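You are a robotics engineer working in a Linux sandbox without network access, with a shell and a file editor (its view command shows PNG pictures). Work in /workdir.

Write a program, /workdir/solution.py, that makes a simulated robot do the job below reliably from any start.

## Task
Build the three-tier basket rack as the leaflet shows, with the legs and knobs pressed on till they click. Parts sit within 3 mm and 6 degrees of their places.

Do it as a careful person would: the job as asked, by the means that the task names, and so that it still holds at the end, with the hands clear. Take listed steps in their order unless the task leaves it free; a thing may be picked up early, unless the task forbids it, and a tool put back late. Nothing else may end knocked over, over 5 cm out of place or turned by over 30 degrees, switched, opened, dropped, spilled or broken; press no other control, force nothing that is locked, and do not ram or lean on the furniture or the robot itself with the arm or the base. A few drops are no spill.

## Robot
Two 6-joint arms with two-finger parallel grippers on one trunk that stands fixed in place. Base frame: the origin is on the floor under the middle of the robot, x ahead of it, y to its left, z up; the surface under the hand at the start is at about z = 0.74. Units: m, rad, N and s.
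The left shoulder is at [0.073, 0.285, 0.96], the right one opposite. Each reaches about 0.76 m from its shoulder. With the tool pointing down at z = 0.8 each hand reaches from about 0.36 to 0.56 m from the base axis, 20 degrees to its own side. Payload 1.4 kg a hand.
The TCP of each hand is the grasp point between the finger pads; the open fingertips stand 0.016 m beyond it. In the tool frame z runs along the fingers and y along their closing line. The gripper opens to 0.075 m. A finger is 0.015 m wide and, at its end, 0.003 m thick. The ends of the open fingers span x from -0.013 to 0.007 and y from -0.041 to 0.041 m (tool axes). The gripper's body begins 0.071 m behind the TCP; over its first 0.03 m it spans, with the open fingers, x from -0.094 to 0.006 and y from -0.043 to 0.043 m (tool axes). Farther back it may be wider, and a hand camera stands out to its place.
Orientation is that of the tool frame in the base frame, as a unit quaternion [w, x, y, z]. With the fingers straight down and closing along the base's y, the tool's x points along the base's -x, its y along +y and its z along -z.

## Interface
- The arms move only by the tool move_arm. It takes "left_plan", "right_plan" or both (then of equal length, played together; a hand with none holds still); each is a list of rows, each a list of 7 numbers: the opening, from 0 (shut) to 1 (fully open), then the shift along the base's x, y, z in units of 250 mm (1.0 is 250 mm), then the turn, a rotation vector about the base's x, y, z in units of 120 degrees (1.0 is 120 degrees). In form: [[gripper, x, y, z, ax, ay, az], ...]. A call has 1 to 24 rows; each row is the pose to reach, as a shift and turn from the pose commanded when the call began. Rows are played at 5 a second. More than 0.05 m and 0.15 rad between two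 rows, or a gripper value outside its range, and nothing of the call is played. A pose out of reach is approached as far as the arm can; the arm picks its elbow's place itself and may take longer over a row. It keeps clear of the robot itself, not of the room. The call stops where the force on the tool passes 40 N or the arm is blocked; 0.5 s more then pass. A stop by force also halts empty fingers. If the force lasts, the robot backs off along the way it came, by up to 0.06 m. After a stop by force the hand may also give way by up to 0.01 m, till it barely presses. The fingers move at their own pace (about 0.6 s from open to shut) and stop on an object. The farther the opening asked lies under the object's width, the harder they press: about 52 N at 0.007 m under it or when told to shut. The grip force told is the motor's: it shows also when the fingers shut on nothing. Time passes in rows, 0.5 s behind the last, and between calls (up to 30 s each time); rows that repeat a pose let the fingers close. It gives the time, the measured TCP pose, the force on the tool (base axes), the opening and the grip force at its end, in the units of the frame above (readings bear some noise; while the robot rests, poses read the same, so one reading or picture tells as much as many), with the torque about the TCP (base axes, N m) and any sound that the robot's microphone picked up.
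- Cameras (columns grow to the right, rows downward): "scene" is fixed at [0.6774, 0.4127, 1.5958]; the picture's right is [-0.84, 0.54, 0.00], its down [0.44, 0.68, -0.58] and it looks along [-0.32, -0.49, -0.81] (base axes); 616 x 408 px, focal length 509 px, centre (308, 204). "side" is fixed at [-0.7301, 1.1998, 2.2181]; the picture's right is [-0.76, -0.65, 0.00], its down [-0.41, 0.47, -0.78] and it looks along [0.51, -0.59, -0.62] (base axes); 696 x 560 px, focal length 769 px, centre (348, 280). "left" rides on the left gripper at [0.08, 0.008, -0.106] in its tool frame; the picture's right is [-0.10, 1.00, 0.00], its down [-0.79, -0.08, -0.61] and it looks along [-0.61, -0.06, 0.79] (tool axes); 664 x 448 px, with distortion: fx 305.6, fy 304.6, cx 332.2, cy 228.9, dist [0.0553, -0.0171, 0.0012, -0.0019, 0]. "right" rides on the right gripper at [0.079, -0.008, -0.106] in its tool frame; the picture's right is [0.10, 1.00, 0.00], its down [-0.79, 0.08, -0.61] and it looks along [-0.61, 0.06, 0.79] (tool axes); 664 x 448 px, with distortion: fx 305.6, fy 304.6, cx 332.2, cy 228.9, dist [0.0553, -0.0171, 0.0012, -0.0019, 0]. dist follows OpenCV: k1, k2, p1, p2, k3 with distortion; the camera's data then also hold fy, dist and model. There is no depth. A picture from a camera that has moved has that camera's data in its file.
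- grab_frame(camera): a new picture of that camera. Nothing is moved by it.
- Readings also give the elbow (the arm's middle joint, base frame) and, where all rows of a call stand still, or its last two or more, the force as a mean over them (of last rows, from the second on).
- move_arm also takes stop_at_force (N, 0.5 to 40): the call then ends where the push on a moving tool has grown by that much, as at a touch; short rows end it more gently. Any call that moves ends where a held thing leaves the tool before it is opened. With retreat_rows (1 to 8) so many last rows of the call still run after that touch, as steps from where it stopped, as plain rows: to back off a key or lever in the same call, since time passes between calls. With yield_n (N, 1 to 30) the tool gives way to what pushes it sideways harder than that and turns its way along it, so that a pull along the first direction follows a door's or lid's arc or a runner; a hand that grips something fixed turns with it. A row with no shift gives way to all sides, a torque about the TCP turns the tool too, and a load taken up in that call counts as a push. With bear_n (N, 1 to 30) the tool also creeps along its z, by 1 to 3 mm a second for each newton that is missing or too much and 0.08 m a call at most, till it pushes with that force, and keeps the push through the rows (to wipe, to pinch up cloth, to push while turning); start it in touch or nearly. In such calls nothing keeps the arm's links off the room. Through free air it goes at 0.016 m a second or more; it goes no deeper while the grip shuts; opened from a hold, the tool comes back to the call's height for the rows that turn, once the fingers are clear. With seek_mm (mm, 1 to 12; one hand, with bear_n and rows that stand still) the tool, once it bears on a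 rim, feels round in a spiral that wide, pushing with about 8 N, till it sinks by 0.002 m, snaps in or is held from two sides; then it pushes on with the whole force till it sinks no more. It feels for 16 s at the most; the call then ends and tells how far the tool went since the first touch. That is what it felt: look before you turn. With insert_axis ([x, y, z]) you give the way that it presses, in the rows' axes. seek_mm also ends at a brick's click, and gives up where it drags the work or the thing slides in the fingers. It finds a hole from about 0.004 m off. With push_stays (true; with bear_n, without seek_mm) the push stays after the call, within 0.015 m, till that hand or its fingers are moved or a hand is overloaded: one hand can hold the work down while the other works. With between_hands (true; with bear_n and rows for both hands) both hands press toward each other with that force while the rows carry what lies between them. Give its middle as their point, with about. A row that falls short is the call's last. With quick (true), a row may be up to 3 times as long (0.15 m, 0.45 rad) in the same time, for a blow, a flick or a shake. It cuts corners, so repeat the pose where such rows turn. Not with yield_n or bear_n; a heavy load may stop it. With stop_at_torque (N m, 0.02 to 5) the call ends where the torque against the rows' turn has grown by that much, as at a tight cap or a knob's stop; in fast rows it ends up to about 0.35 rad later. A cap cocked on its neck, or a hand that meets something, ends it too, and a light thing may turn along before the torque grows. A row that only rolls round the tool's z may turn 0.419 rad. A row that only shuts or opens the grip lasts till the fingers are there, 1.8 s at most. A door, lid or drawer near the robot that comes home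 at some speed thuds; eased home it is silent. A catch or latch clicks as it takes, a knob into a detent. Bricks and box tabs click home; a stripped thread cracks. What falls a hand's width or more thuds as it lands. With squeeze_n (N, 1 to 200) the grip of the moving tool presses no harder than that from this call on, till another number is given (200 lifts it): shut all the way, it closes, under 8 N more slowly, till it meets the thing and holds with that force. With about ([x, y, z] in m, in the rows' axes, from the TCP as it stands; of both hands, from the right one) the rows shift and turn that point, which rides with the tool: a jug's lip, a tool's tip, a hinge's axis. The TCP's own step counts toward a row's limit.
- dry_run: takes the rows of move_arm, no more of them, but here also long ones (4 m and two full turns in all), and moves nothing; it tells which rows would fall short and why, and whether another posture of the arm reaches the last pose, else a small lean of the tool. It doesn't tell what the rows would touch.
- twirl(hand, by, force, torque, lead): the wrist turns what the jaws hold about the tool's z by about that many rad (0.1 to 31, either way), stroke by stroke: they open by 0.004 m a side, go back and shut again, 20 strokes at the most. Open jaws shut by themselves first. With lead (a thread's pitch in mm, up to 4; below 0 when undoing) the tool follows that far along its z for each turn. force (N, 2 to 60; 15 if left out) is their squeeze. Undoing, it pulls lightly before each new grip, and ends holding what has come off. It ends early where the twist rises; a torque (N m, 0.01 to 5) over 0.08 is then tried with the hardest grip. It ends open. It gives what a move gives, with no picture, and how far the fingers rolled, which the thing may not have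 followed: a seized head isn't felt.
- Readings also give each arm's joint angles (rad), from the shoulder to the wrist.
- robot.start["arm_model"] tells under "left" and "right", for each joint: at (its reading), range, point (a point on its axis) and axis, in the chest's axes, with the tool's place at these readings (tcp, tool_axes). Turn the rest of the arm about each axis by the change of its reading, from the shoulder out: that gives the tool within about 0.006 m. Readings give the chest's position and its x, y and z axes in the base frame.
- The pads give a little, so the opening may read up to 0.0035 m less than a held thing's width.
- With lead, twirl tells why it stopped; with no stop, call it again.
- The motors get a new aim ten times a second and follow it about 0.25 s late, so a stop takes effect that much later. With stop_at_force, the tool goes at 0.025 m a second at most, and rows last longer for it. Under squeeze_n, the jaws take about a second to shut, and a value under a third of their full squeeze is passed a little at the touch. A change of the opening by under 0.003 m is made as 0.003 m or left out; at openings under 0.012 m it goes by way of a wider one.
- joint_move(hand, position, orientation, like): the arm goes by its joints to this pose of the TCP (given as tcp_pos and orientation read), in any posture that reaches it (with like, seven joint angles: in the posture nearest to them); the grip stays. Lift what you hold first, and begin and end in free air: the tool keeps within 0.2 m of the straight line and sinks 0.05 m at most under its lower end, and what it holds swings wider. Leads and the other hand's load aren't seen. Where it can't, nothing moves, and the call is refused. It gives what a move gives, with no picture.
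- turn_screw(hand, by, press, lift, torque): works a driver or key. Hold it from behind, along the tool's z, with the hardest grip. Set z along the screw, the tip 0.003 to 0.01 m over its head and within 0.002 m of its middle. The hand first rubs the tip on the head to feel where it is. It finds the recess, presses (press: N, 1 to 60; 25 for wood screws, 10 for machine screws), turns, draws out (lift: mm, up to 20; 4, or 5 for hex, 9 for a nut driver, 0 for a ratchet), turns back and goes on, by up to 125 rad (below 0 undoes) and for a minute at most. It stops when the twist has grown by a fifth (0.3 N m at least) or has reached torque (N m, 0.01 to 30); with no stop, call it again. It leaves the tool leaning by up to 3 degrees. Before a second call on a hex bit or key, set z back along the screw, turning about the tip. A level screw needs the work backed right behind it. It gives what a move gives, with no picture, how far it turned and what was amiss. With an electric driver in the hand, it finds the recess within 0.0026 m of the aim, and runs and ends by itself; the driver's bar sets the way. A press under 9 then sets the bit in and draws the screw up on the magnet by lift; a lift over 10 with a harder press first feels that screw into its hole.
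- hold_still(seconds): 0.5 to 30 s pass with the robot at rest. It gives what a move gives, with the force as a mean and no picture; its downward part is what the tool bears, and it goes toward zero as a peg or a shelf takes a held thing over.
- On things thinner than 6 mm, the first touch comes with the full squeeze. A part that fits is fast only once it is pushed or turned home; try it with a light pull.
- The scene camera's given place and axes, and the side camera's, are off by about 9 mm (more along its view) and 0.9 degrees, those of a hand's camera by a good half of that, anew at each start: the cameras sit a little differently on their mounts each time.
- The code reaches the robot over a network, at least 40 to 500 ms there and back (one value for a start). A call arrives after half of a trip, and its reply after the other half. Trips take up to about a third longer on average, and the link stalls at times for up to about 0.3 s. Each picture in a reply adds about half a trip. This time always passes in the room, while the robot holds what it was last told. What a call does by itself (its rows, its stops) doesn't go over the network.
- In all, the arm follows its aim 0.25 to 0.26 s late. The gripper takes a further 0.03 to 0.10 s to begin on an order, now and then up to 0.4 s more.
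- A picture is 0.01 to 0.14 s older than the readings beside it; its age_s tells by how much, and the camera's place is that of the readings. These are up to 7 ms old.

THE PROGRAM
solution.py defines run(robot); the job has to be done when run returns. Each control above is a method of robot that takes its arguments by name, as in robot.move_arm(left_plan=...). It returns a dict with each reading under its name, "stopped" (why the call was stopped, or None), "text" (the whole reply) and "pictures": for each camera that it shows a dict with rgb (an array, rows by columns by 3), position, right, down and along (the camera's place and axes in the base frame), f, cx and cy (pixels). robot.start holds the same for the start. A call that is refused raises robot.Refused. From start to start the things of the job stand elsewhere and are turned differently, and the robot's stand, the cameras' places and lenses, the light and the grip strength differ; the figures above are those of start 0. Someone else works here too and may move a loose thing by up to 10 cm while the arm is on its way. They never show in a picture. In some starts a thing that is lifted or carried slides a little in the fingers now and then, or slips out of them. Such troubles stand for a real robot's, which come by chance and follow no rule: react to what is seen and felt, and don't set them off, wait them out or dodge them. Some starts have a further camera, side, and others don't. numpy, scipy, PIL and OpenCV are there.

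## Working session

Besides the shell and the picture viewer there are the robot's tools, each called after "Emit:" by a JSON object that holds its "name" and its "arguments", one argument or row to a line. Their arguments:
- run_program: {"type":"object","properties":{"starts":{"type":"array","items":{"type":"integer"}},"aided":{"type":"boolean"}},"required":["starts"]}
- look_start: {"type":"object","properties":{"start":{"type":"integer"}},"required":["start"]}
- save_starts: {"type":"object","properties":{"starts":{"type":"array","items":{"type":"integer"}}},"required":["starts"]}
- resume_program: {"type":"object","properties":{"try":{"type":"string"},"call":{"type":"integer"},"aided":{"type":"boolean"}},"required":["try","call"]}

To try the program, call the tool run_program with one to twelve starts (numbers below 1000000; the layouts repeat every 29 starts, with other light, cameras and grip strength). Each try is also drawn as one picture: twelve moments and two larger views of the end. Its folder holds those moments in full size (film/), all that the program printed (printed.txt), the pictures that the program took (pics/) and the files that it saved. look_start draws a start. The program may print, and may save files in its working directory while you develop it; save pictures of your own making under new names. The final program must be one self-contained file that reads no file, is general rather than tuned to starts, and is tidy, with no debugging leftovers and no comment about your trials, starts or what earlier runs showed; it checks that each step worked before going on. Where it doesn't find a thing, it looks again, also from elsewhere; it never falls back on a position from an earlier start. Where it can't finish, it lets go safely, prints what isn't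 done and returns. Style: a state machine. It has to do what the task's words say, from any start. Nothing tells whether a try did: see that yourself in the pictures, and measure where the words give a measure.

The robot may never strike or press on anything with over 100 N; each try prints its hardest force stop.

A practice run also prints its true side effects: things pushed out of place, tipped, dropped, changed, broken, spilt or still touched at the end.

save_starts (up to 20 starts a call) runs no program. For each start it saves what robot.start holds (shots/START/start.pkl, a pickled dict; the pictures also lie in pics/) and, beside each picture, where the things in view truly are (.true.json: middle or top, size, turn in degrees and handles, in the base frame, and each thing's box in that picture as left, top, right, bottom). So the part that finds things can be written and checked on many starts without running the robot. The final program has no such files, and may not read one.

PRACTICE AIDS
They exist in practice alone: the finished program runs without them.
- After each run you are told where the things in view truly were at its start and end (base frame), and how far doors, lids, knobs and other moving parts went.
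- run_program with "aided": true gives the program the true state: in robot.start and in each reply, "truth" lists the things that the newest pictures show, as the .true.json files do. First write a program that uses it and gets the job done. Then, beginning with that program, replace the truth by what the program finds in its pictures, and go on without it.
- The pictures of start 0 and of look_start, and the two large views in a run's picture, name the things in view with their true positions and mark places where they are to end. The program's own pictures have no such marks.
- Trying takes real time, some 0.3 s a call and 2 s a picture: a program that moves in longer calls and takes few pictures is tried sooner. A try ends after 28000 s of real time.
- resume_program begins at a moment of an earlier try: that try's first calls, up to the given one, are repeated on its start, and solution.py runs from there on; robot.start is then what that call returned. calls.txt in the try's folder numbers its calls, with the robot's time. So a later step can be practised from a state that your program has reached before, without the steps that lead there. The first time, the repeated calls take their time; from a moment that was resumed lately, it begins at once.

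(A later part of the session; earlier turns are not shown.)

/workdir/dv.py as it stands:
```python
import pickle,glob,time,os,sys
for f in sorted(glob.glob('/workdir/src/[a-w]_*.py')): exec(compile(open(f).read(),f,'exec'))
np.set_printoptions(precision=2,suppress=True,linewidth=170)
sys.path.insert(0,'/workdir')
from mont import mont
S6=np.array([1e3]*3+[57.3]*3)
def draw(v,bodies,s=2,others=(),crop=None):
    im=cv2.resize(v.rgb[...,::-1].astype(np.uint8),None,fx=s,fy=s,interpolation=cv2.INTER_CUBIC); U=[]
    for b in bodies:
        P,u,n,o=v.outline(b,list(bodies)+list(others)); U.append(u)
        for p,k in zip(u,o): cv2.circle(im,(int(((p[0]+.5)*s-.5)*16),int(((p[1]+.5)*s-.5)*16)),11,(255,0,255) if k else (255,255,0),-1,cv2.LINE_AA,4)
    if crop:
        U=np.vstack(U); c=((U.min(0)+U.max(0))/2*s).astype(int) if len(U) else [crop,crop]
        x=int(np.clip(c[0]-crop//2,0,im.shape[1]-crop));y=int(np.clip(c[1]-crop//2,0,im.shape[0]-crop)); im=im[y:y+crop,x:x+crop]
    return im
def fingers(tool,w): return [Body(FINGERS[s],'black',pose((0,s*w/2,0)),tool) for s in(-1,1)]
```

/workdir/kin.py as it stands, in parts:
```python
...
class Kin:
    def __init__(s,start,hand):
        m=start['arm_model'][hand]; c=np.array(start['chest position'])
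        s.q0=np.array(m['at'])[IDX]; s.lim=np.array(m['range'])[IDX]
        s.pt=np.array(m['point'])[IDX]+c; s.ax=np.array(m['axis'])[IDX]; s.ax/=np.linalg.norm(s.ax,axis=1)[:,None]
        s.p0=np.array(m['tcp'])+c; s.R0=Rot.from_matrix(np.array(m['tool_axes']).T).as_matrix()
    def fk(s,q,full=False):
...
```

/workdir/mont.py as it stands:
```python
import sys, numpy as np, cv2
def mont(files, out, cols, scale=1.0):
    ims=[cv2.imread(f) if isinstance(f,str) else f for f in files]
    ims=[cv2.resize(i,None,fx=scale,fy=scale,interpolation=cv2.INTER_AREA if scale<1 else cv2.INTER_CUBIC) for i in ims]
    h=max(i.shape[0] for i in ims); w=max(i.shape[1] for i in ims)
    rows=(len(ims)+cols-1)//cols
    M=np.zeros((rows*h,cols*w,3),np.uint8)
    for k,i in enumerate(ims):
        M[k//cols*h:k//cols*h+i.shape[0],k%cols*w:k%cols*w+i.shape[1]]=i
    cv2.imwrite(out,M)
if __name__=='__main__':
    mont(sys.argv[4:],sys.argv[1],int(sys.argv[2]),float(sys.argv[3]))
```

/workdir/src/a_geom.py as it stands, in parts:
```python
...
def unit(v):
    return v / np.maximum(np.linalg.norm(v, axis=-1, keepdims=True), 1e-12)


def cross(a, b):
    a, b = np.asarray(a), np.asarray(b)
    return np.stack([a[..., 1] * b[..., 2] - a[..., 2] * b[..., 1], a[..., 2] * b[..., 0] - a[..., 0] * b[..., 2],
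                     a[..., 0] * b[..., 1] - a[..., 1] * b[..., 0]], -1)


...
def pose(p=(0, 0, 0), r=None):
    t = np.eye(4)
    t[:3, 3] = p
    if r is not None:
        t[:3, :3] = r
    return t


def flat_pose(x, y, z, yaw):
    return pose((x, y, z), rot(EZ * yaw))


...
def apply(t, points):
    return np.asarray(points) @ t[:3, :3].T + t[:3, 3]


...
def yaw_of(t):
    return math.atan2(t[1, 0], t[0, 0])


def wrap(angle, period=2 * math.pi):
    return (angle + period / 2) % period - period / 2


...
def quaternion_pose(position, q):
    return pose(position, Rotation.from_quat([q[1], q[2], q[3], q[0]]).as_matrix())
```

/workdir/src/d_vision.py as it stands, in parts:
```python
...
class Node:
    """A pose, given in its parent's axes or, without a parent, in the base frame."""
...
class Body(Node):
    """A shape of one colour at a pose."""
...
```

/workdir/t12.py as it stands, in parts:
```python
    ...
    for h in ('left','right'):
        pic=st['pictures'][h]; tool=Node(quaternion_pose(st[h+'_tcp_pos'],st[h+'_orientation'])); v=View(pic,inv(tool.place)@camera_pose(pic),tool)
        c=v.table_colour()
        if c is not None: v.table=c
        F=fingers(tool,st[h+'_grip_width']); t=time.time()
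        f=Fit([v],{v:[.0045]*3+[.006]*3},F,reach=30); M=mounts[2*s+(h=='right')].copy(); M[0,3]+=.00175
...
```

View /workdir/tmp/a.png

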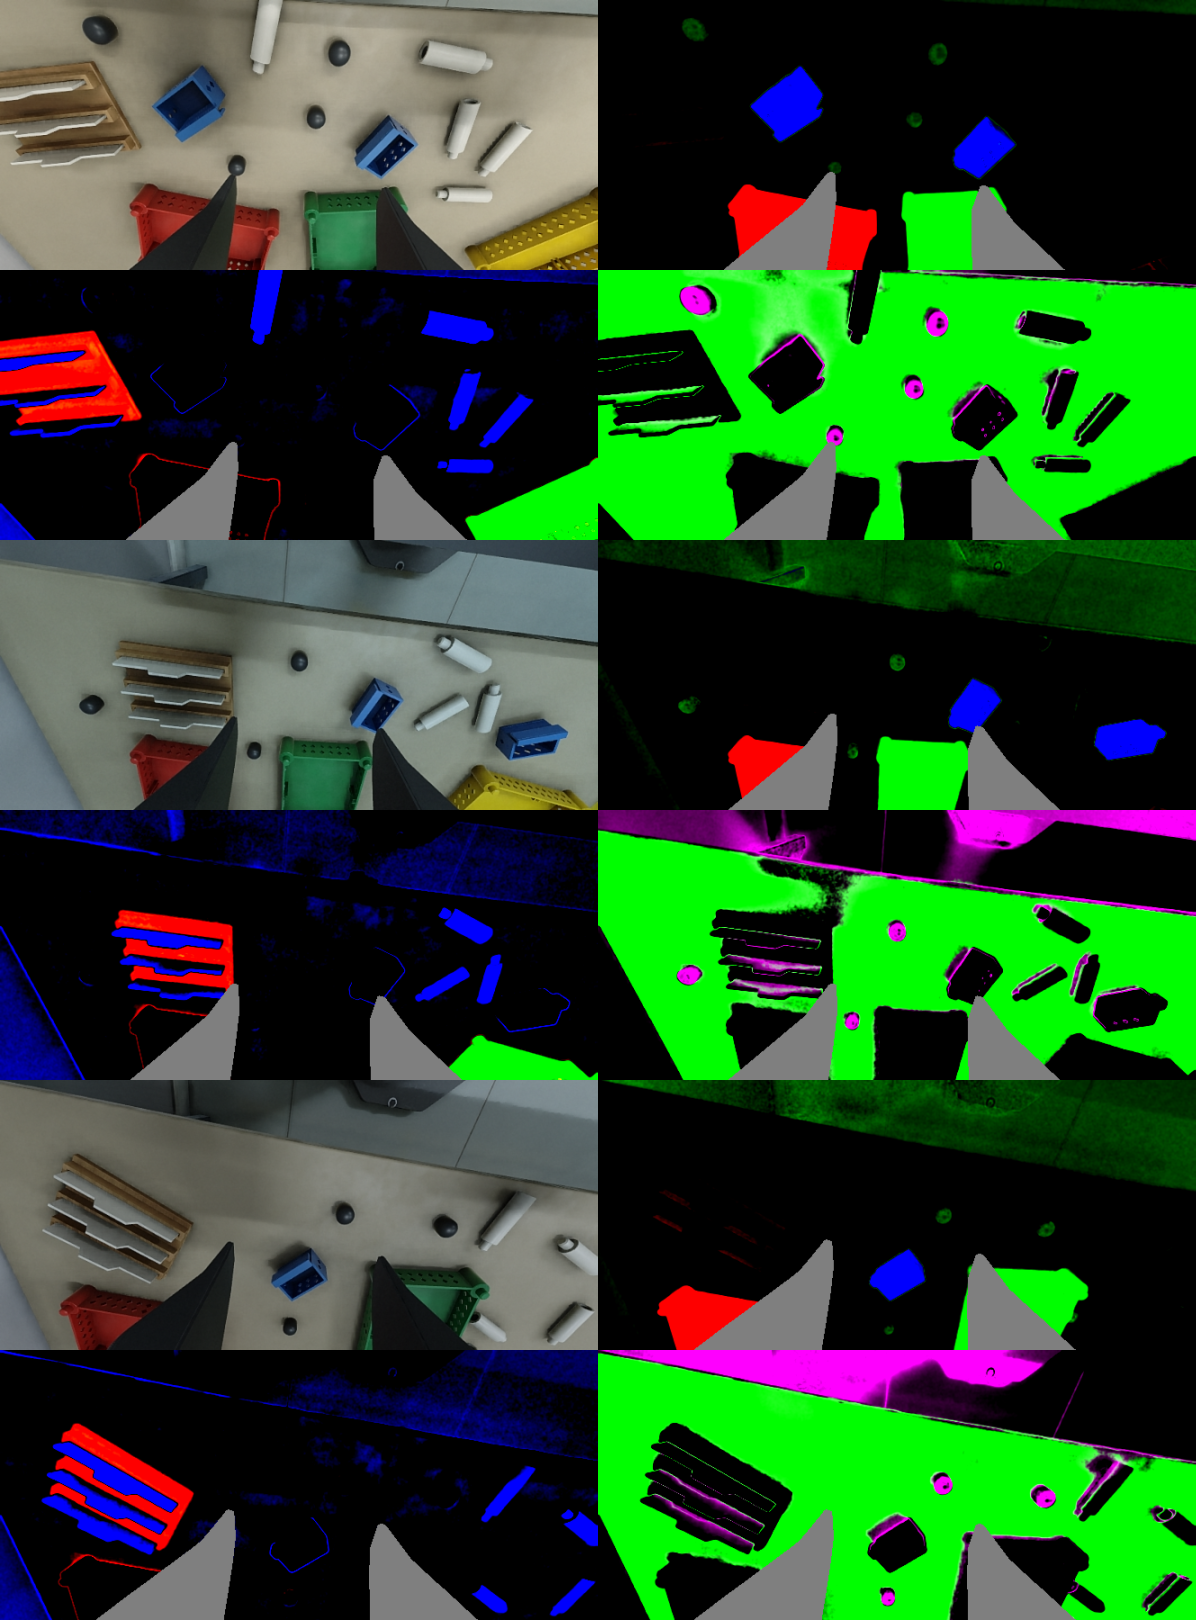

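```bash
cd /workdir; cat > src/e_arm.py <<'E'


# ---------------------------------------------------------------- the arms

OPEN = 0.075
# What parts the true tool from the motors' readings: six joint offsets, the sag of two wrist joints, the shift and
# lean of the arm's foot, and the shift of the TCP. These are the values expected before anything has been seen.
FAULT_MEAN = np.array([0, 6, 0, 0, 0, 0, 10, 4.5, 0, 0, 0, 0, -14, 0, 0, 0]) * 1e-3
FAULT_SPREAD = np.array([5, 7, 5, 40, 22, 30, 3, 2, 8, 4, 3, 4, 5, 1, 0.5, 1]) * 1e-3
JOINT_PLAY = np.array([2.2, 0.8, 0.8, 1.2, 1.0, 0.8]) * 1e-3
STIFFNESS = np.array([80.0, 80.0, 80.0, 10.0, 10.0, 10.0])
FRICTION = np.array([4, 14, 9, 11, 7, 6]) * 1e-3


def turns(angle, axis):
    """Rotation matrices about the x, y or z axis (0, 1, 2) for an array of angles."""
    r = np.zeros(np.shape(angle) + (3, 3))
    i, j = (axis + 1) % 3, (axis + 2) % 3
    r[..., axis, axis] = 1
    r[..., i, i] = r[..., j, j] = np.cos(angle)
    r[..., j, i] = np.sin(angle)
    r[..., i, j] = -r[..., j, i]
    return r


def poses(positions, rotations):
    t = np.zeros(np.broadcast_shapes(np.shape(positions)[:-1], np.shape(rotations)[:-2]) + (4, 4))
    t[..., :3, :3], t[..., :3, 3], t[..., 3, 3] = rotations, positions, 1
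    return t


def hand_balls():
    """Balls (x, y, z, radius, side) that fill the gripper; those with a side ride on that finger."""
    balls = []
    for z, step in ((13.2, 3.5), (9, 4.5), (4, 6), (-2, 7), (-10, 8), (-20, 10), (-32, 13), (-46, 17), (-60, 22)):
        back, front, inner, outer = (np.interp(z, FINGER[:, 0], FINGER[:, k]) for k in range(1, 5))
        radius = max((outer - inner) / 2, 1.6) + max(0.0, -z - 15) * 0.06
        for x in np.linspace(back + radius * 0.7, front - radius * 0.7, round((front - back - radius) / step) + 1):
            balls += [(x, side * (inner + radius), z, radius, side) for side in (-1, 1)]
    balls += [(x, y, -84, 21, 0) for x in (-80, -56, -32, -8) for y in (-29, 0, 29)]
    balls += [(-44, 0, z, 39, 0) for z in (-110, -140, -175)]
    balls += [(-80, 0, -112, 22, 0), (82, 0, -110, 25, 0), (50, 0, -116, 13, 0), (28, 0, -118, 13, 0), (6, 0, -120, 13, 0)]
    return np.array(balls) * [MM, MM, MM, MM, 1]


HAND = hand_balls()
LINK_RADII = np.array([50, 50, 48, 42, 42, 42, 45, 55, 48, 48]) * MM


def gripper_balls(tools, opening):
    """Centres of the gripper's balls for an array of tool poses."""
    centres = HAND[:, :3] + np.multiply.outer(np.multiply.outer(opening, HAND[:, 4]) / 2, EY)
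    return centres @ np.swapaxes(tools[..., :3, :3], -1, -2) + tools[..., None, :3, 3]


class Arm:
    """One arm. Its angles are azimuth, three pitches, swing and roll: R = Rz Ry Ry Ry Rx Rz."""

    def __init__(self, side, start):
        self.side = side
        model, real = start["arm_model"][side], [0, 1, 3, 4, 5, 6]
        chest = np.array(start["chest position"])
        point, axis = np.array(model["point"])[real] + chest, unit(np.array(model["axis"], float)[real])
        tool = pose(np.array(model["tcp"]) + chest, Rotation.from_matrix(np.array(model["tool_axes"]).T).as_matrix())
        hub = point[5] + axis[5] * ((point[4] - point[5]) @ axis[5])
        self.foot = np.append(point[0, :2], point[1, 2])
        self.lengths = np.linalg.norm(np.diff([self.foot, point[1], point[2], point[3], hub], axis=0), axis=1)
        self.offset = tool[:3, :3].T @ (tool[:3, 3] - hub)
        self.faults = FAULT_MEAN.copy()
        at = self.plain_angles(tool, self.offset)[0]
        signs = np.sign((self.jacobian(at)[3:].T * axis).sum(1))
        spans = np.array(model["range"])[real] - np.array(model["at"])[real][:, None]
        self.limits = np.sort(at[:, None] + signs[:, None] * spans, axis=1)
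        self.read(start)
        self.aim = self.q.copy()
        self.lag = np.zeros(6)
        self.opening = self.width
        self.trim = np.eye(4)
        self.node = Node(self.tool(self.q))
        self.mount = self.table = self.held = None

    def read(self, reply):
        self.reading = quaternion_pose(reply[self.side + "_tcp_pos"], reply[self.side + "_orientation"])
        self.q = self.plain_angles(self.reading, self.offset)[0]
        self.width = reply[self.side + "_grip_width"]
        self.force = np.array(reply[self.side + "_force"])

    def plain_frames(self, q, offset):
        """Shoulder, elbow, wrist and hub points, the wrist's axes and the tool's pose, for an array of angles."""
        out = np.stack([np.cos(q[..., 0]), np.sin(q[..., 0]), np.zeros_like(q[..., 0])], -1)
        points = [self.foot + self.lengths[0] * out]
        pitches = np.cumsum(q[..., 1:4], -1)
        for k in range(3):
            pitch = pitches[..., k, None]
            points.append(points[-1] + self.lengths[k + 1] * (np.sin(pitch) * out + np.cos(pitch) * EZ))
        wrist = turns(q[..., 0], 2) @ turns(pitches[..., 2], 1)
        axes = wrist @ turns(q[..., 4], 0) @ turns(q[..., 5], 2)
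        return points, wrist, poses(points[-1] + axes @ offset, axes)

    def plain_angles(self, tools, offset):
        """Angles for an array of tool poses, and how far the elbow could still stretch."""
        hub = tools[..., :3, 3] - tools[..., :3, :3] @ offset - self.foot
        azimuth = np.arctan2(hub[..., 1], hub[..., 0])
        m = turns(-azimuth, 2) @ tools[..., :3, :3]
        pitch = np.arctan2(m[..., 0, 2], m[..., 2, 2]) % (2 * math.pi)
        near, upper, fore, link = self.lengths
        x = np.hypot(hub[..., 0], hub[..., 1]) - near - link * np.sin(pitch)
        z = hub[..., 2] - link * np.cos(pitch)
        elbow = np.arccos(np.clip((x * x + z * z - upper ** 2 - fore ** 2) / (2 * upper * fore), -1, 1))
        shoulder = np.arctan2(x, z) - np.arctan2(fore * np.sin(elbow), upper + fore * np.cos(elbow))
        return np.stack([azimuth, shoulder, elbow, pitch - shoulder - elbow, -np.arcsin(np.clip(m[..., 1, 2], -1, 1)),
                         np.arctan2(m[..., 1, 0], m[..., 1, 1])], -1), upper + fore - np.hypot(x, z)

    def commanded(self, q):
        return self.plain_frames(q, self.offset)[2]

    def bend(self, q):
        """How far the links stand from what the motors read."""
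        pitch = q[..., 1:4].sum(-1)
        bend = np.zeros(q.shape) + self.faults[:6]
        bend[..., 3] += self.faults[6] * np.sin(pitch)
        bend[..., 4] += self.faults[7] * np.sin(q[..., 4]) * np.cos(pitch)
        return bend

    def stand(self):
        lean = rot(np.append(self.faults[11:13], 0))
        return pose(self.foot + self.faults[8:11] - lean @ self.foot, lean)

    def tool(self, q):
        """Where the tool truly is at these motor angles."""
        return self.stand() @ self.plain_frames(q + self.bend(q), self.offset + self.faults[13:])[2]

    def solve(self, tools):
        """Motor angles for an array of true tool poses, and their least distance from a limit."""
        q, stretch = self.plain_angles(inv(self.stand()) @ tools, self.offset + self.faults[13:])
        q = q - self.bend(q)
        slack = np.minimum(q - self.limits[:, 0], self.limits[:, 1] - q).min(-1)
        return q, np.minimum(np.minimum(slack, stretch * 25), 1.3 - np.abs(q[..., 4]))

    def jacobian(self, q, point=None):
        points, wrist, tool = self.plain_frames(q, self.offset)
        axes = np.array([EZ, wrist[:, 1], wrist[:, 1], wrist[:, 1], wrist[:, 0], tool[:3, 2]])
        origins = np.array([self.foot] + points + points[-1:])
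        return np.vstack([cross(axes, (tool[:3, 3] if point is None else point) - origins).T, axes.T])

    def balls(self, q, opening):
        """Centres and radii of the balls that fill the arm and its gripper, for an array of angles."""
        (shoulder, elbow, wrist, hub), axes, tool = self.plain_frames(q + self.bend(q), self.offset + self.faults[13:])
        links = [hub - 0.05 * axes[..., 0], wrist - 0.025 * axes[..., 0]]
        links += [wrist + (elbow - wrist) * f for f in (0, 0.2, 0.4, 0.6, 0.8, 1)]
        links += [elbow + (shoulder - elbow) * f for f in (0.25, 0.5)]
        centres = np.concatenate([gripper_balls(tool, opening), np.stack(links, -2)], -2)
        return apply(self.stand(), centres), np.concatenate([HAND[:, 3], LINK_RADII])

    def update(self):
        self.node.place = self.trim @ self.tool(self.q)

    def angles(self, tool):
        """Motor angles for a tool pose near the place that the camera last looked at."""
        return self.solve(inv(self.trim) @ tool)[0]

    def fingers(self):
        return [Body(FINGERS[side], "black", pose(side * self.width / 2 * EY), self.node) for side in (-1, 1)]

    def gripper(self):
        return self.fingers() + [Body(PALM, "black", np.eye(4), self.node)]


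def calibrate(arms, sightings):
    """Fit the arms' faults to sightings (arm, angles, thing, its pose in the tool's axes, covariance there) of things
    that stand still on the bench. Returns the things' poses."""
    things = list(dict.fromkeys(s[2] for s in sightings))
    size = len(FAULT_MEAN)
    x = np.concatenate([arm.faults for arm in arms] + [np.zeros(3 * len(things))])
    roots = []
    for arm, q, thing, seen, covariance in sightings:
        world = arm.tool(q) @ seen
        k = size * len(arms) + 3 * things.index(thing)
        x[k:k + 3] = world[0, 3], world[1, 3], yaw_of(world)
        turn = np.kron(np.eye(2), arm.tool(q)[:3, :3])
        play = arm.jacobian(q, world[:3, 3]) * JOINT_PLAY
        floor = np.diag([0.3 * MM] * 3 + [0.1 * DEG] * 3) ** 2
        roots.append(np.linalg.inv(np.linalg.cholesky(3 * turn @ covariance @ turn.T + play @ play.T + floor)))

    def errors(x):
        for k, arm in enumerate(arms):
            arm.faults = x[size * k:size * (k + 1)]
        flats = x[size * len(arms):].reshape(-1, 3)
        places = {thing: flat_pose(f[0], f[1], TABLE, f[2]) for thing, f in zip(things, flats)}
        misses = [gap(arm.tool(q) @ seen, places[thing]) for arm, q, thing, seen, _ in sightings]
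        for miss in misses:
            miss[5] = wrap(miss[5], math.pi)
        misses = [root @ miss for root, miss in zip(roots, misses)]
        return np.concatenate(misses + [(arm.faults - FAULT_MEAN) / FAULT_SPREAD for arm in arms]), places

    slopes = None
    for k, scale in enumerate((1e3, 30, 15, 8, 5, 4, 4)):
        e = errors(x)[0]
        if k in (0, 2):
            slopes = np.array([(errors(x + 1e-6 * d)[0] - e) / 1e-6 for d in np.eye(len(x))]).T
        weights = np.ones(len(e))
        n = 6 * len(sightings)
        weights[:n] = np.repeat(1 / (1 + (e[:n].reshape(-1, 6) ** 2).sum(1) / scale ** 2), 6)
        x = x - np.linalg.solve(slopes.T @ (slopes * weights[:, None]), slopes.T @ (weights * e))
    return errors(x)[1]
E
cat > t13.py <<'E'
exec(open('dv.py').read())
from kin import Kin
O=pickle.load(open('armdata2.pkl','rb')); rng=np.random.default_rng(0)
for s in (4,7,13,20):
    st=pickle.load(open(f'shots/{s}/start.pkl','rb')); A={h:Arm(h,st) for h in('left','right')}; S=[]
    if s==4:
        for a in A.values(): print(a.foot*1e3,a.lengths*1e3,a.offset*1e3,a.limits.T,a.q,gap(a.commanded(a.q),a.reading)*S6,len(HAND))
    for o in O:
        if o['s']!=s: continue
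        a=A[o['h']]; q=a.plain_angles(o['Tr'],a.offset)[0]
        for (k,c),Tc,C,_ in o['obs']:
            B=flat_pose(*c[:2],.74,0); T=Tc@inv(o['M']); seen=inv(T)@B
            G=np.eye(6); r=B[:3,3]-Tc[:3,3]; G[:3,3:]=-np.array([[0,-r[2],r[1]],[r[2],0,-r[0]],[-r[1],r[0],0]]); G=np.kron(np.eye(2),T[:3,:3].T)@G
            S.append(((a,q,(k,c),seen,G@C@G.T),o['i'],T))
    for n in (3,5,30):
      R=[];t=time.time()
      for rep in range(4 if n<30 else 1):
        ids=[i for h in A for i in rng.permutation(sorted({x[1] for x in S if x[0][0].side==h}))[:n]]
        for a in A.values(): a.faults=FAULT_MEAN.copy()
        calibrate(list(A.values()),[x[0] for x in S if x[1] in ids])
        E=np.array([gap(x[0][0].tool(x[0][1]),x[2]) for x in S])*S6; E[:,[0,1,5]]-=E[:,[0,1,5]].mean(0); R.append(np.sqrt((E**2).mean(0)))
      print(s,n,np.mean(R,0),round(time.time()-t,1))
    for a in A.values(): print('   ',a.faults*1e3)
E
python3 t13.py
```

```text
[ 59.8 300.1 960.2] [ 20.   263.98 252.25  74.06] [ 44.03  -0.04 166.31] [[-3.02 -1.54 -0.21 -1.3  -1.54 -2.06]
 [ 2.58  2.06  2.81  1.78  1.54  2.06]] [-0.54  0.26  1.36  1.52  0.01 -0.53] [-0.  0.  0.  0.  0.  0.] 104
[  59.8 -299.9  960.2] [ 20.   264.   252.21  74.05] [ 44.05  -0.02 166.27] [[-2.58 -1.54 -0.21 -1.3  -1.54 -2.06]
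 [ 3.02  2.06  2.81  1.78  1.54  2.06]] [ 0.28  0.23  1.39  1.5  -0.01  0.28] [-0.  0.  0.  0. -0.  0.] 104
4 3 [1.69 2.29 2.24 0.31 0.34 0.33] 0.4
4 5 [1.57 2.17 2.28 0.27 0.3  0.31] 0.6
4 30 [1.49 2.07 2.26 0.25 0.28 0.3 ] 0.6
    [ -4.06   7.9    4.19 -29.82 -18.96 -17.87  10.23   5.65 -11.09  -1.38   1.83   0.76 -11.98   0.98  -0.29  -1.26]
    [  1.26  11.86   0.82  61.57  21.38 -57.96  14.72   6.76  11.09   1.38  -1.91  -1.96 -11.11   0.96   0.12   0.05]
7 3 [3.04 2.05 1.6  0.28 0.33 0.34] 0.3
7 5 [3.05 1.82 1.61 0.26 0.32 0.34] 0.5
7 30 [3.03 1.77 1.42 0.24 0.31 0.33] 0.6
    [  2.58  20.67  -1.12 -28.89   5.53 -11.69   9.23   7.34   0.03   2.15   1.62  -2.43 -18.62   1.03  -0.26  -0.68]
    [ -2.42  17.67  -5.04 -29.56 -21.02  -0.52   9.07   7.28  -0.03  -2.15   1.8   -3.95 -13.79   1.05  -0.18  -0.66]
13 3 [2.1  2.75 2.03 0.29 0.3  0.35] 0.3
13 5 [1.97 2.87 2.1  0.28 0.29 0.35] 0.5
13 30 [2.03 2.54 1.66 0.24 0.27 0.35] 0.6
    [  0.88  18.11   6.73 -43.61 -12.9   -4.3    7.61   7.81  -6.36   1.4    1.51   1.38 -21.67   0.91  -0.38  -1.5 ]
    [ -2.28  15.87  -1.1   -0.64 -31.2    1.     9.05   6.76   6.36  -1.4    2.84  -3.33 -10.17   1.22  -0.15  -0.41]
20 3 [2.63 2.46 1.86 0.25 0.31 0.26] 0.4
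20 5 [2.5  2.44 1.86 0.23 0.29 0.26] 0.6
20 30 [2.45 2.34 1.71 0.22 0.27 0.25] 0.8
    [  1.52  15.81   0.99   8.04  11.73 -23.56   8.21   7.55  -1.15   0.66   0.14  -0.76 -15.61   0.8   -0.3   -0.64]
    [ -1.8   15.3    0.45  19.79   2.31 -30.39   8.84   5.6    1.15  -0.66  -2.06  -0.34 -18.95   0.8    0.15  -1.48]
```

```bash
cd /workdir && ls && ls src runs && wc -l src/*.py && cat src/a_geom.py src/b_shape.py
```

```text
armdata.pkl
armdata2.pkl
base.py
base2.py
dv.py
e1.py
e2.py
e3.py
e4.py
e5.py
e6.py
fing.py
kin.py
mont.py
mounts.pkl
pics
runs
shots
solution.py
src
start0
t1.py
t10.py
t11.py
t12.py
t13.py
t2.py
t3.py
t4.py
t5.py
t6.py
t7.py
t8.py
t9.py
tmp
tri.py
vis0.py
runs:
003_start0
004_start1
004_start2
004_start3
004_start4
005_start13
005_start20
005_start4
005_start7
006_start7
007_start0
008_start0

src:
a_geom.py
b_shape.py
c_parts.py
d_vision.py
e_arm.py
   96 src/a_geom.py
  137 src/b_shape.py
  129 src/c_parts.py
  278 src/d_vision.py
  205 src/e_arm.py
  845 total
import math

import cv2
import numpy as np
from scipy import ndimage
from scipy.spatial import ConvexHull
from scipy.spatial.transform import Rotation

cv2.setNumThreads(1)
MM = 0.001
DEG = math.pi / 180
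EX, EY, EZ = np.eye(3)


# ---------------------------------------------------------------- geometry

def unit(v):
    return v / np.maximum(np.linalg.norm(v, axis=-1, keepdims=True), 1e-12)


def cross(a, b):
    a, b = np.asarray(a), np.asarray(b)
    return np.stack([a[..., 1] * b[..., 2] - a[..., 2] * b[..., 1], a[..., 2] * b[..., 0] - a[..., 0] * b[..., 2],
                     a[..., 0] * b[..., 1] - a[..., 1] * b[..., 0]], -1)


def rot(v):
    """Rotation matrix of a rotation vector."""
    x, y, z = v
    angle = math.sqrt(x * x + y * y + z * z)
    if angle < 1e-12:
        return np.eye(3)
    k = np.array([[0, -z, y], [z, 0, -x], [-y, x, 0]]) / angle
    return np.eye(3) + math.sin(angle) * k + (1 - math.cos(angle)) * k @ k


def rotvec(r):
    """Rotation vector of a rotation matrix."""
    v = np.array([r[2, 1] - r[1, 2], r[0, 2] - r[2, 0], r[1, 0] - r[0, 1]]) / 2
    s, c = math.sqrt(v @ v), (r[0, 0] + r[1, 1] + r[2, 2] - 1) / 2
    if s < 1e-6:
        return v if c > 0 else Rotation.from_matrix(r).as_rotvec()
    return v * (math.atan2(s, c) / s)


def pose(p=(0, 0, 0), r=None):
    t = np.eye(4)
    t[:3, 3] = p
    if r is not None:
        t[:3, :3] = r
    return t


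def flat_pose(x, y, z, yaw):
    return pose((x, y, z), rot(EZ * yaw))


def inv(t):
    return pose(-t[:3, :3].T @ t[:3, 3], t[:3, :3].T)


def apply(t, points):
    return np.asarray(points) @ t[:3, :3].T + t[:3, 3]


def nudge(t, d):
    """Pose t shifted by d[:3] and turned about its own origin by d[3:], both in its parent's axes."""
    return pose(t[:3, 3] + d[:3], rot(d[3:]) @ t[:3, :3])


def gap(a, b):
    """The nudge that takes pose b to pose a."""
    return np.concatenate([a[:3, 3] - b[:3, 3], rotvec(a[:3, :3] @ b[:3, :3].T)])


def yaw_of(t):
    return math.atan2(t[1, 0], t[0, 0])


def wrap(angle, period=2 * math.pi):
    return (angle + period / 2) % period - period / 2


def angle_between(a, b):
    return math.atan2(np.linalg.norm(cross(a, b)), np.dot(a, b))


def turn_onto(a, b):
    """The least rotation that takes direction a to direction b."""
    return rot(unit(cross(a, b)) * angle_between(a, b))


def quaternion_pose(position, q):
    return pose(position, Rotation.from_quat([q[1], q[2], q[3], q[0]]).as_matrix())


# ---------------------------------------------------------------- shapes

def ring(x, y, z, radius, count=16):
    a = np.arange(count) * 2 * math.pi / count
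    return np.stack([x + radius * np.cos(a), y + radius * np.sin(a), np.full(count, float(z))], 1)


class Shape:
    """A union of convex solids and upright cylinders, with sample points on its edges (sizes in mm)."""

    def __init__(self, step=2.0):
        self.step = step
        self.hulls, self.cylinders, self.pieces = [], [], []
        self.points, self.tangents, self.limbs = [], [], []

    def line(self, a, b):
        a, b = np.array(a, float), np.array(b, float)
        n = int(np.linalg.norm(b - a) / self.step)
        for k in range(n):
            self.points.append(a + (b - a) * (k + 0.5) / n)
            self.tangents.append(unit(b - a))

    def circle(self, x, y, z, radius):
        n = int(2 * math.pi * radius / self.step * 1.3)
        for a in np.arange(n) * 2 * math.pi / n:
            self.points.append([x + radius * math.cos(a), y + radius * math.sin(a), z])
            self.tangents.append([-math.sin(a), math.cos(a), 0])

    def hull(self, corners):
        corners = np.array(corners, float)
        planes = ConvexHull(corners).equations
        self.hulls.append(planes[np.unique(planes.round(4), axis=0, return_index=True)[1]])
        self.pieces.append(corners * MM)

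    def prism(self, near, far, edges=True):
        self.hull(list(near) + list(far))
        for k in range(len(near) if edges else 0):
            self.line(near[k - 1], near[k])
            self.line(far[k - 1], far[k])
            self.line(near[k], far[k])

    def box(self, xs, ys, zs, edges=True):
        plan = [(xs[0], ys[0]), (xs[1], ys[0]), (xs[1], ys[1]), (xs[0], ys[1])]
        self.prism([(x, y, zs[0]) for x, y in plan], [(x, y, zs[1]) for x, y in plan], edges)

    def cylinder(self, x, y, zs, radius, rims=(True, True)):
        self.cylinders.append((x, y, zs[0], zs[1], radius))
        self.pieces.append(np.vstack([ring(x, y, z, radius) for z in zs]) * MM)
        n = int((zs[1] - zs[0]) / self.step * 1.3)
        self.limbs += [(x, y, zs[0] + (zs[1] - zs[0]) * (k + 0.5) / n, radius, 0.0) for k in range(n)]
        for z, rim in zip(zs, rims):
            if rim:
                self.circle(x, y, z, radius)

    def lathe(self, profile):
        """A convex solid turned about z from (radius, z) pairs."""
        self.hull(np.vstack([ring(0, 0, z, radius) for radius, z in profile]))
        for (r0, z0), (r1, z1) in zip(profile, profile[1:]):
            n = max(1, round(math.hypot(r1 - r0, z1 - z0) / self.step * 1.3))
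            self.limbs += [(0, 0, z0 + (z1 - z0) * f, r0 + (r1 - r0) * f, (r1 - r0) / (z1 - z0))
                           for f in (np.arange(n) + 0.5) / n]

    def finish(self):
        most = max([len(h) for h in self.hulls], default=0)
        self.hulls = np.array([np.vstack([h] + [h[:1]] * (most - len(h))) * [1, 1, 1, MM] for h in self.hulls])
        self.cylinders = np.array(self.cylinders, float).reshape(-1, 5) * MM
        self.points = np.array(self.points, float).reshape(-1, 3) * MM
        self.tangents = np.array(self.tangents, float).reshape(-1, 3)
        self.limbs = np.array(self.limbs, float).reshape(-1, 5) * [MM, MM, MM, MM, 1]
        self.corners = np.vstack(self.pieces)
        self.low, self.high = self.corners.min(0), self.corners.max(0)
        self.middle = (self.low + self.high) / 2
        self.radius = np.linalg.norm(self.high - self.middle)
        return self

    def edges(self, eye):
        """Points and tangents of the sharp edges, and of the round surfaces' outlines as seen from eye."""
        points, tangents = [self.points], [self.tangents]
        if len(self.limbs):
            axis, radius, slope = self.limbs[:, :3], self.limbs[:, 3], self.limbs[:, 4]
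            to_eye = eye - axis
            reach = np.maximum(np.hypot(to_eye[:, 0], to_eye[:, 1]), 1e-6)
            u = to_eye * [1, 1, 0] / reach[:, None]
            cos = (radius + slope * to_eye[:, 2]) / reach
            seen = np.abs(cos) < 1
            sin = np.sqrt(np.maximum(1 - cos * cos, 0))
            for side in (-1, 1):
                out = u * cos[:, None] + side * cross(EZ, u) * sin[:, None]
                points.append((axis + out * radius[:, None])[seen])
                tangents.append(unit(EZ + out * slope[:, None])[seen])
        return np.vstack(points), np.vstack(tangents)

    def hit(self, eye, rays):
        """For each ray eye + t * ray, the least t at which it meets the shape (inf for none)."""
        first = np.full(len(rays), np.inf)
        to_middle = self.middle - eye
        miss = to_middle @ to_middle - (rays @ to_middle) ** 2 / (rays * rays).sum(1)
        near = np.flatnonzero(miss < self.radius ** 2)
        if not len(near):
            return first
        d = rays[near]
        best = np.full(len(d), np.inf)
        with np.errstate(divide="ignore", invalid="ignore"):
            for planes in self.hulls:
                rate = planes[:, :3] @ d.T
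                t = -(planes[:, :3] @ eye + planes[:, 3])[:, None] / rate
                enter, leave = np.where(rate < 0, t, 0).max(0), np.where(rate > 0, t, np.inf).min(0)
                best = np.where(enter < leave, np.minimum(best, enter), best)
            a = d[:, 0] ** 2 + d[:, 1] ** 2
            for x, y, z0, z1, radius in self.cylinders:
                ox, oy = eye[0] - x, eye[1] - y
                b = d[:, 0] * ox + d[:, 1] * oy
                root = np.sqrt(b * b - a * (ox * ox + oy * oy - radius * radius))
                t0, t1 = (z0 - eye[2]) / d[:, 2], (z1 - eye[2]) / d[:, 2]
                enter = np.maximum(np.maximum((-b - root) / a, np.minimum(t0, t1)), 0)
                leave = np.minimum((-b + root) / a, np.maximum(t0, t1))
                best = np.where(enter < leave, np.minimum(best, enter), best)
        first[near] = best
        return first

    def distance(self, points):
        """About how far each point lies outside the shape (below 0 inside)."""
        best = np.full(len(points), np.inf)
        for planes in self.hulls:
            depth = planes[:, :3] @ points.T + planes[:, 3:]
            most = depth.max(0)
            if len(planes) == 6:
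                most = np.where(most > 0, np.sqrt((np.maximum(depth, 0) ** 2).sum(0)), most)
            best = np.minimum(best, most)
        for x, y, z0, z1, radius in self.cylinders:
            across = np.hypot(points[:, 0] - x, points[:, 1] - y) - radius
            along = np.maximum(z0 - points[:, 2], points[:, 2] - z1)
            best = np.minimum(best, np.where((across > 0) & (along > 0), np.hypot(across, along),
                                             np.maximum(across, along)))
        return best
```

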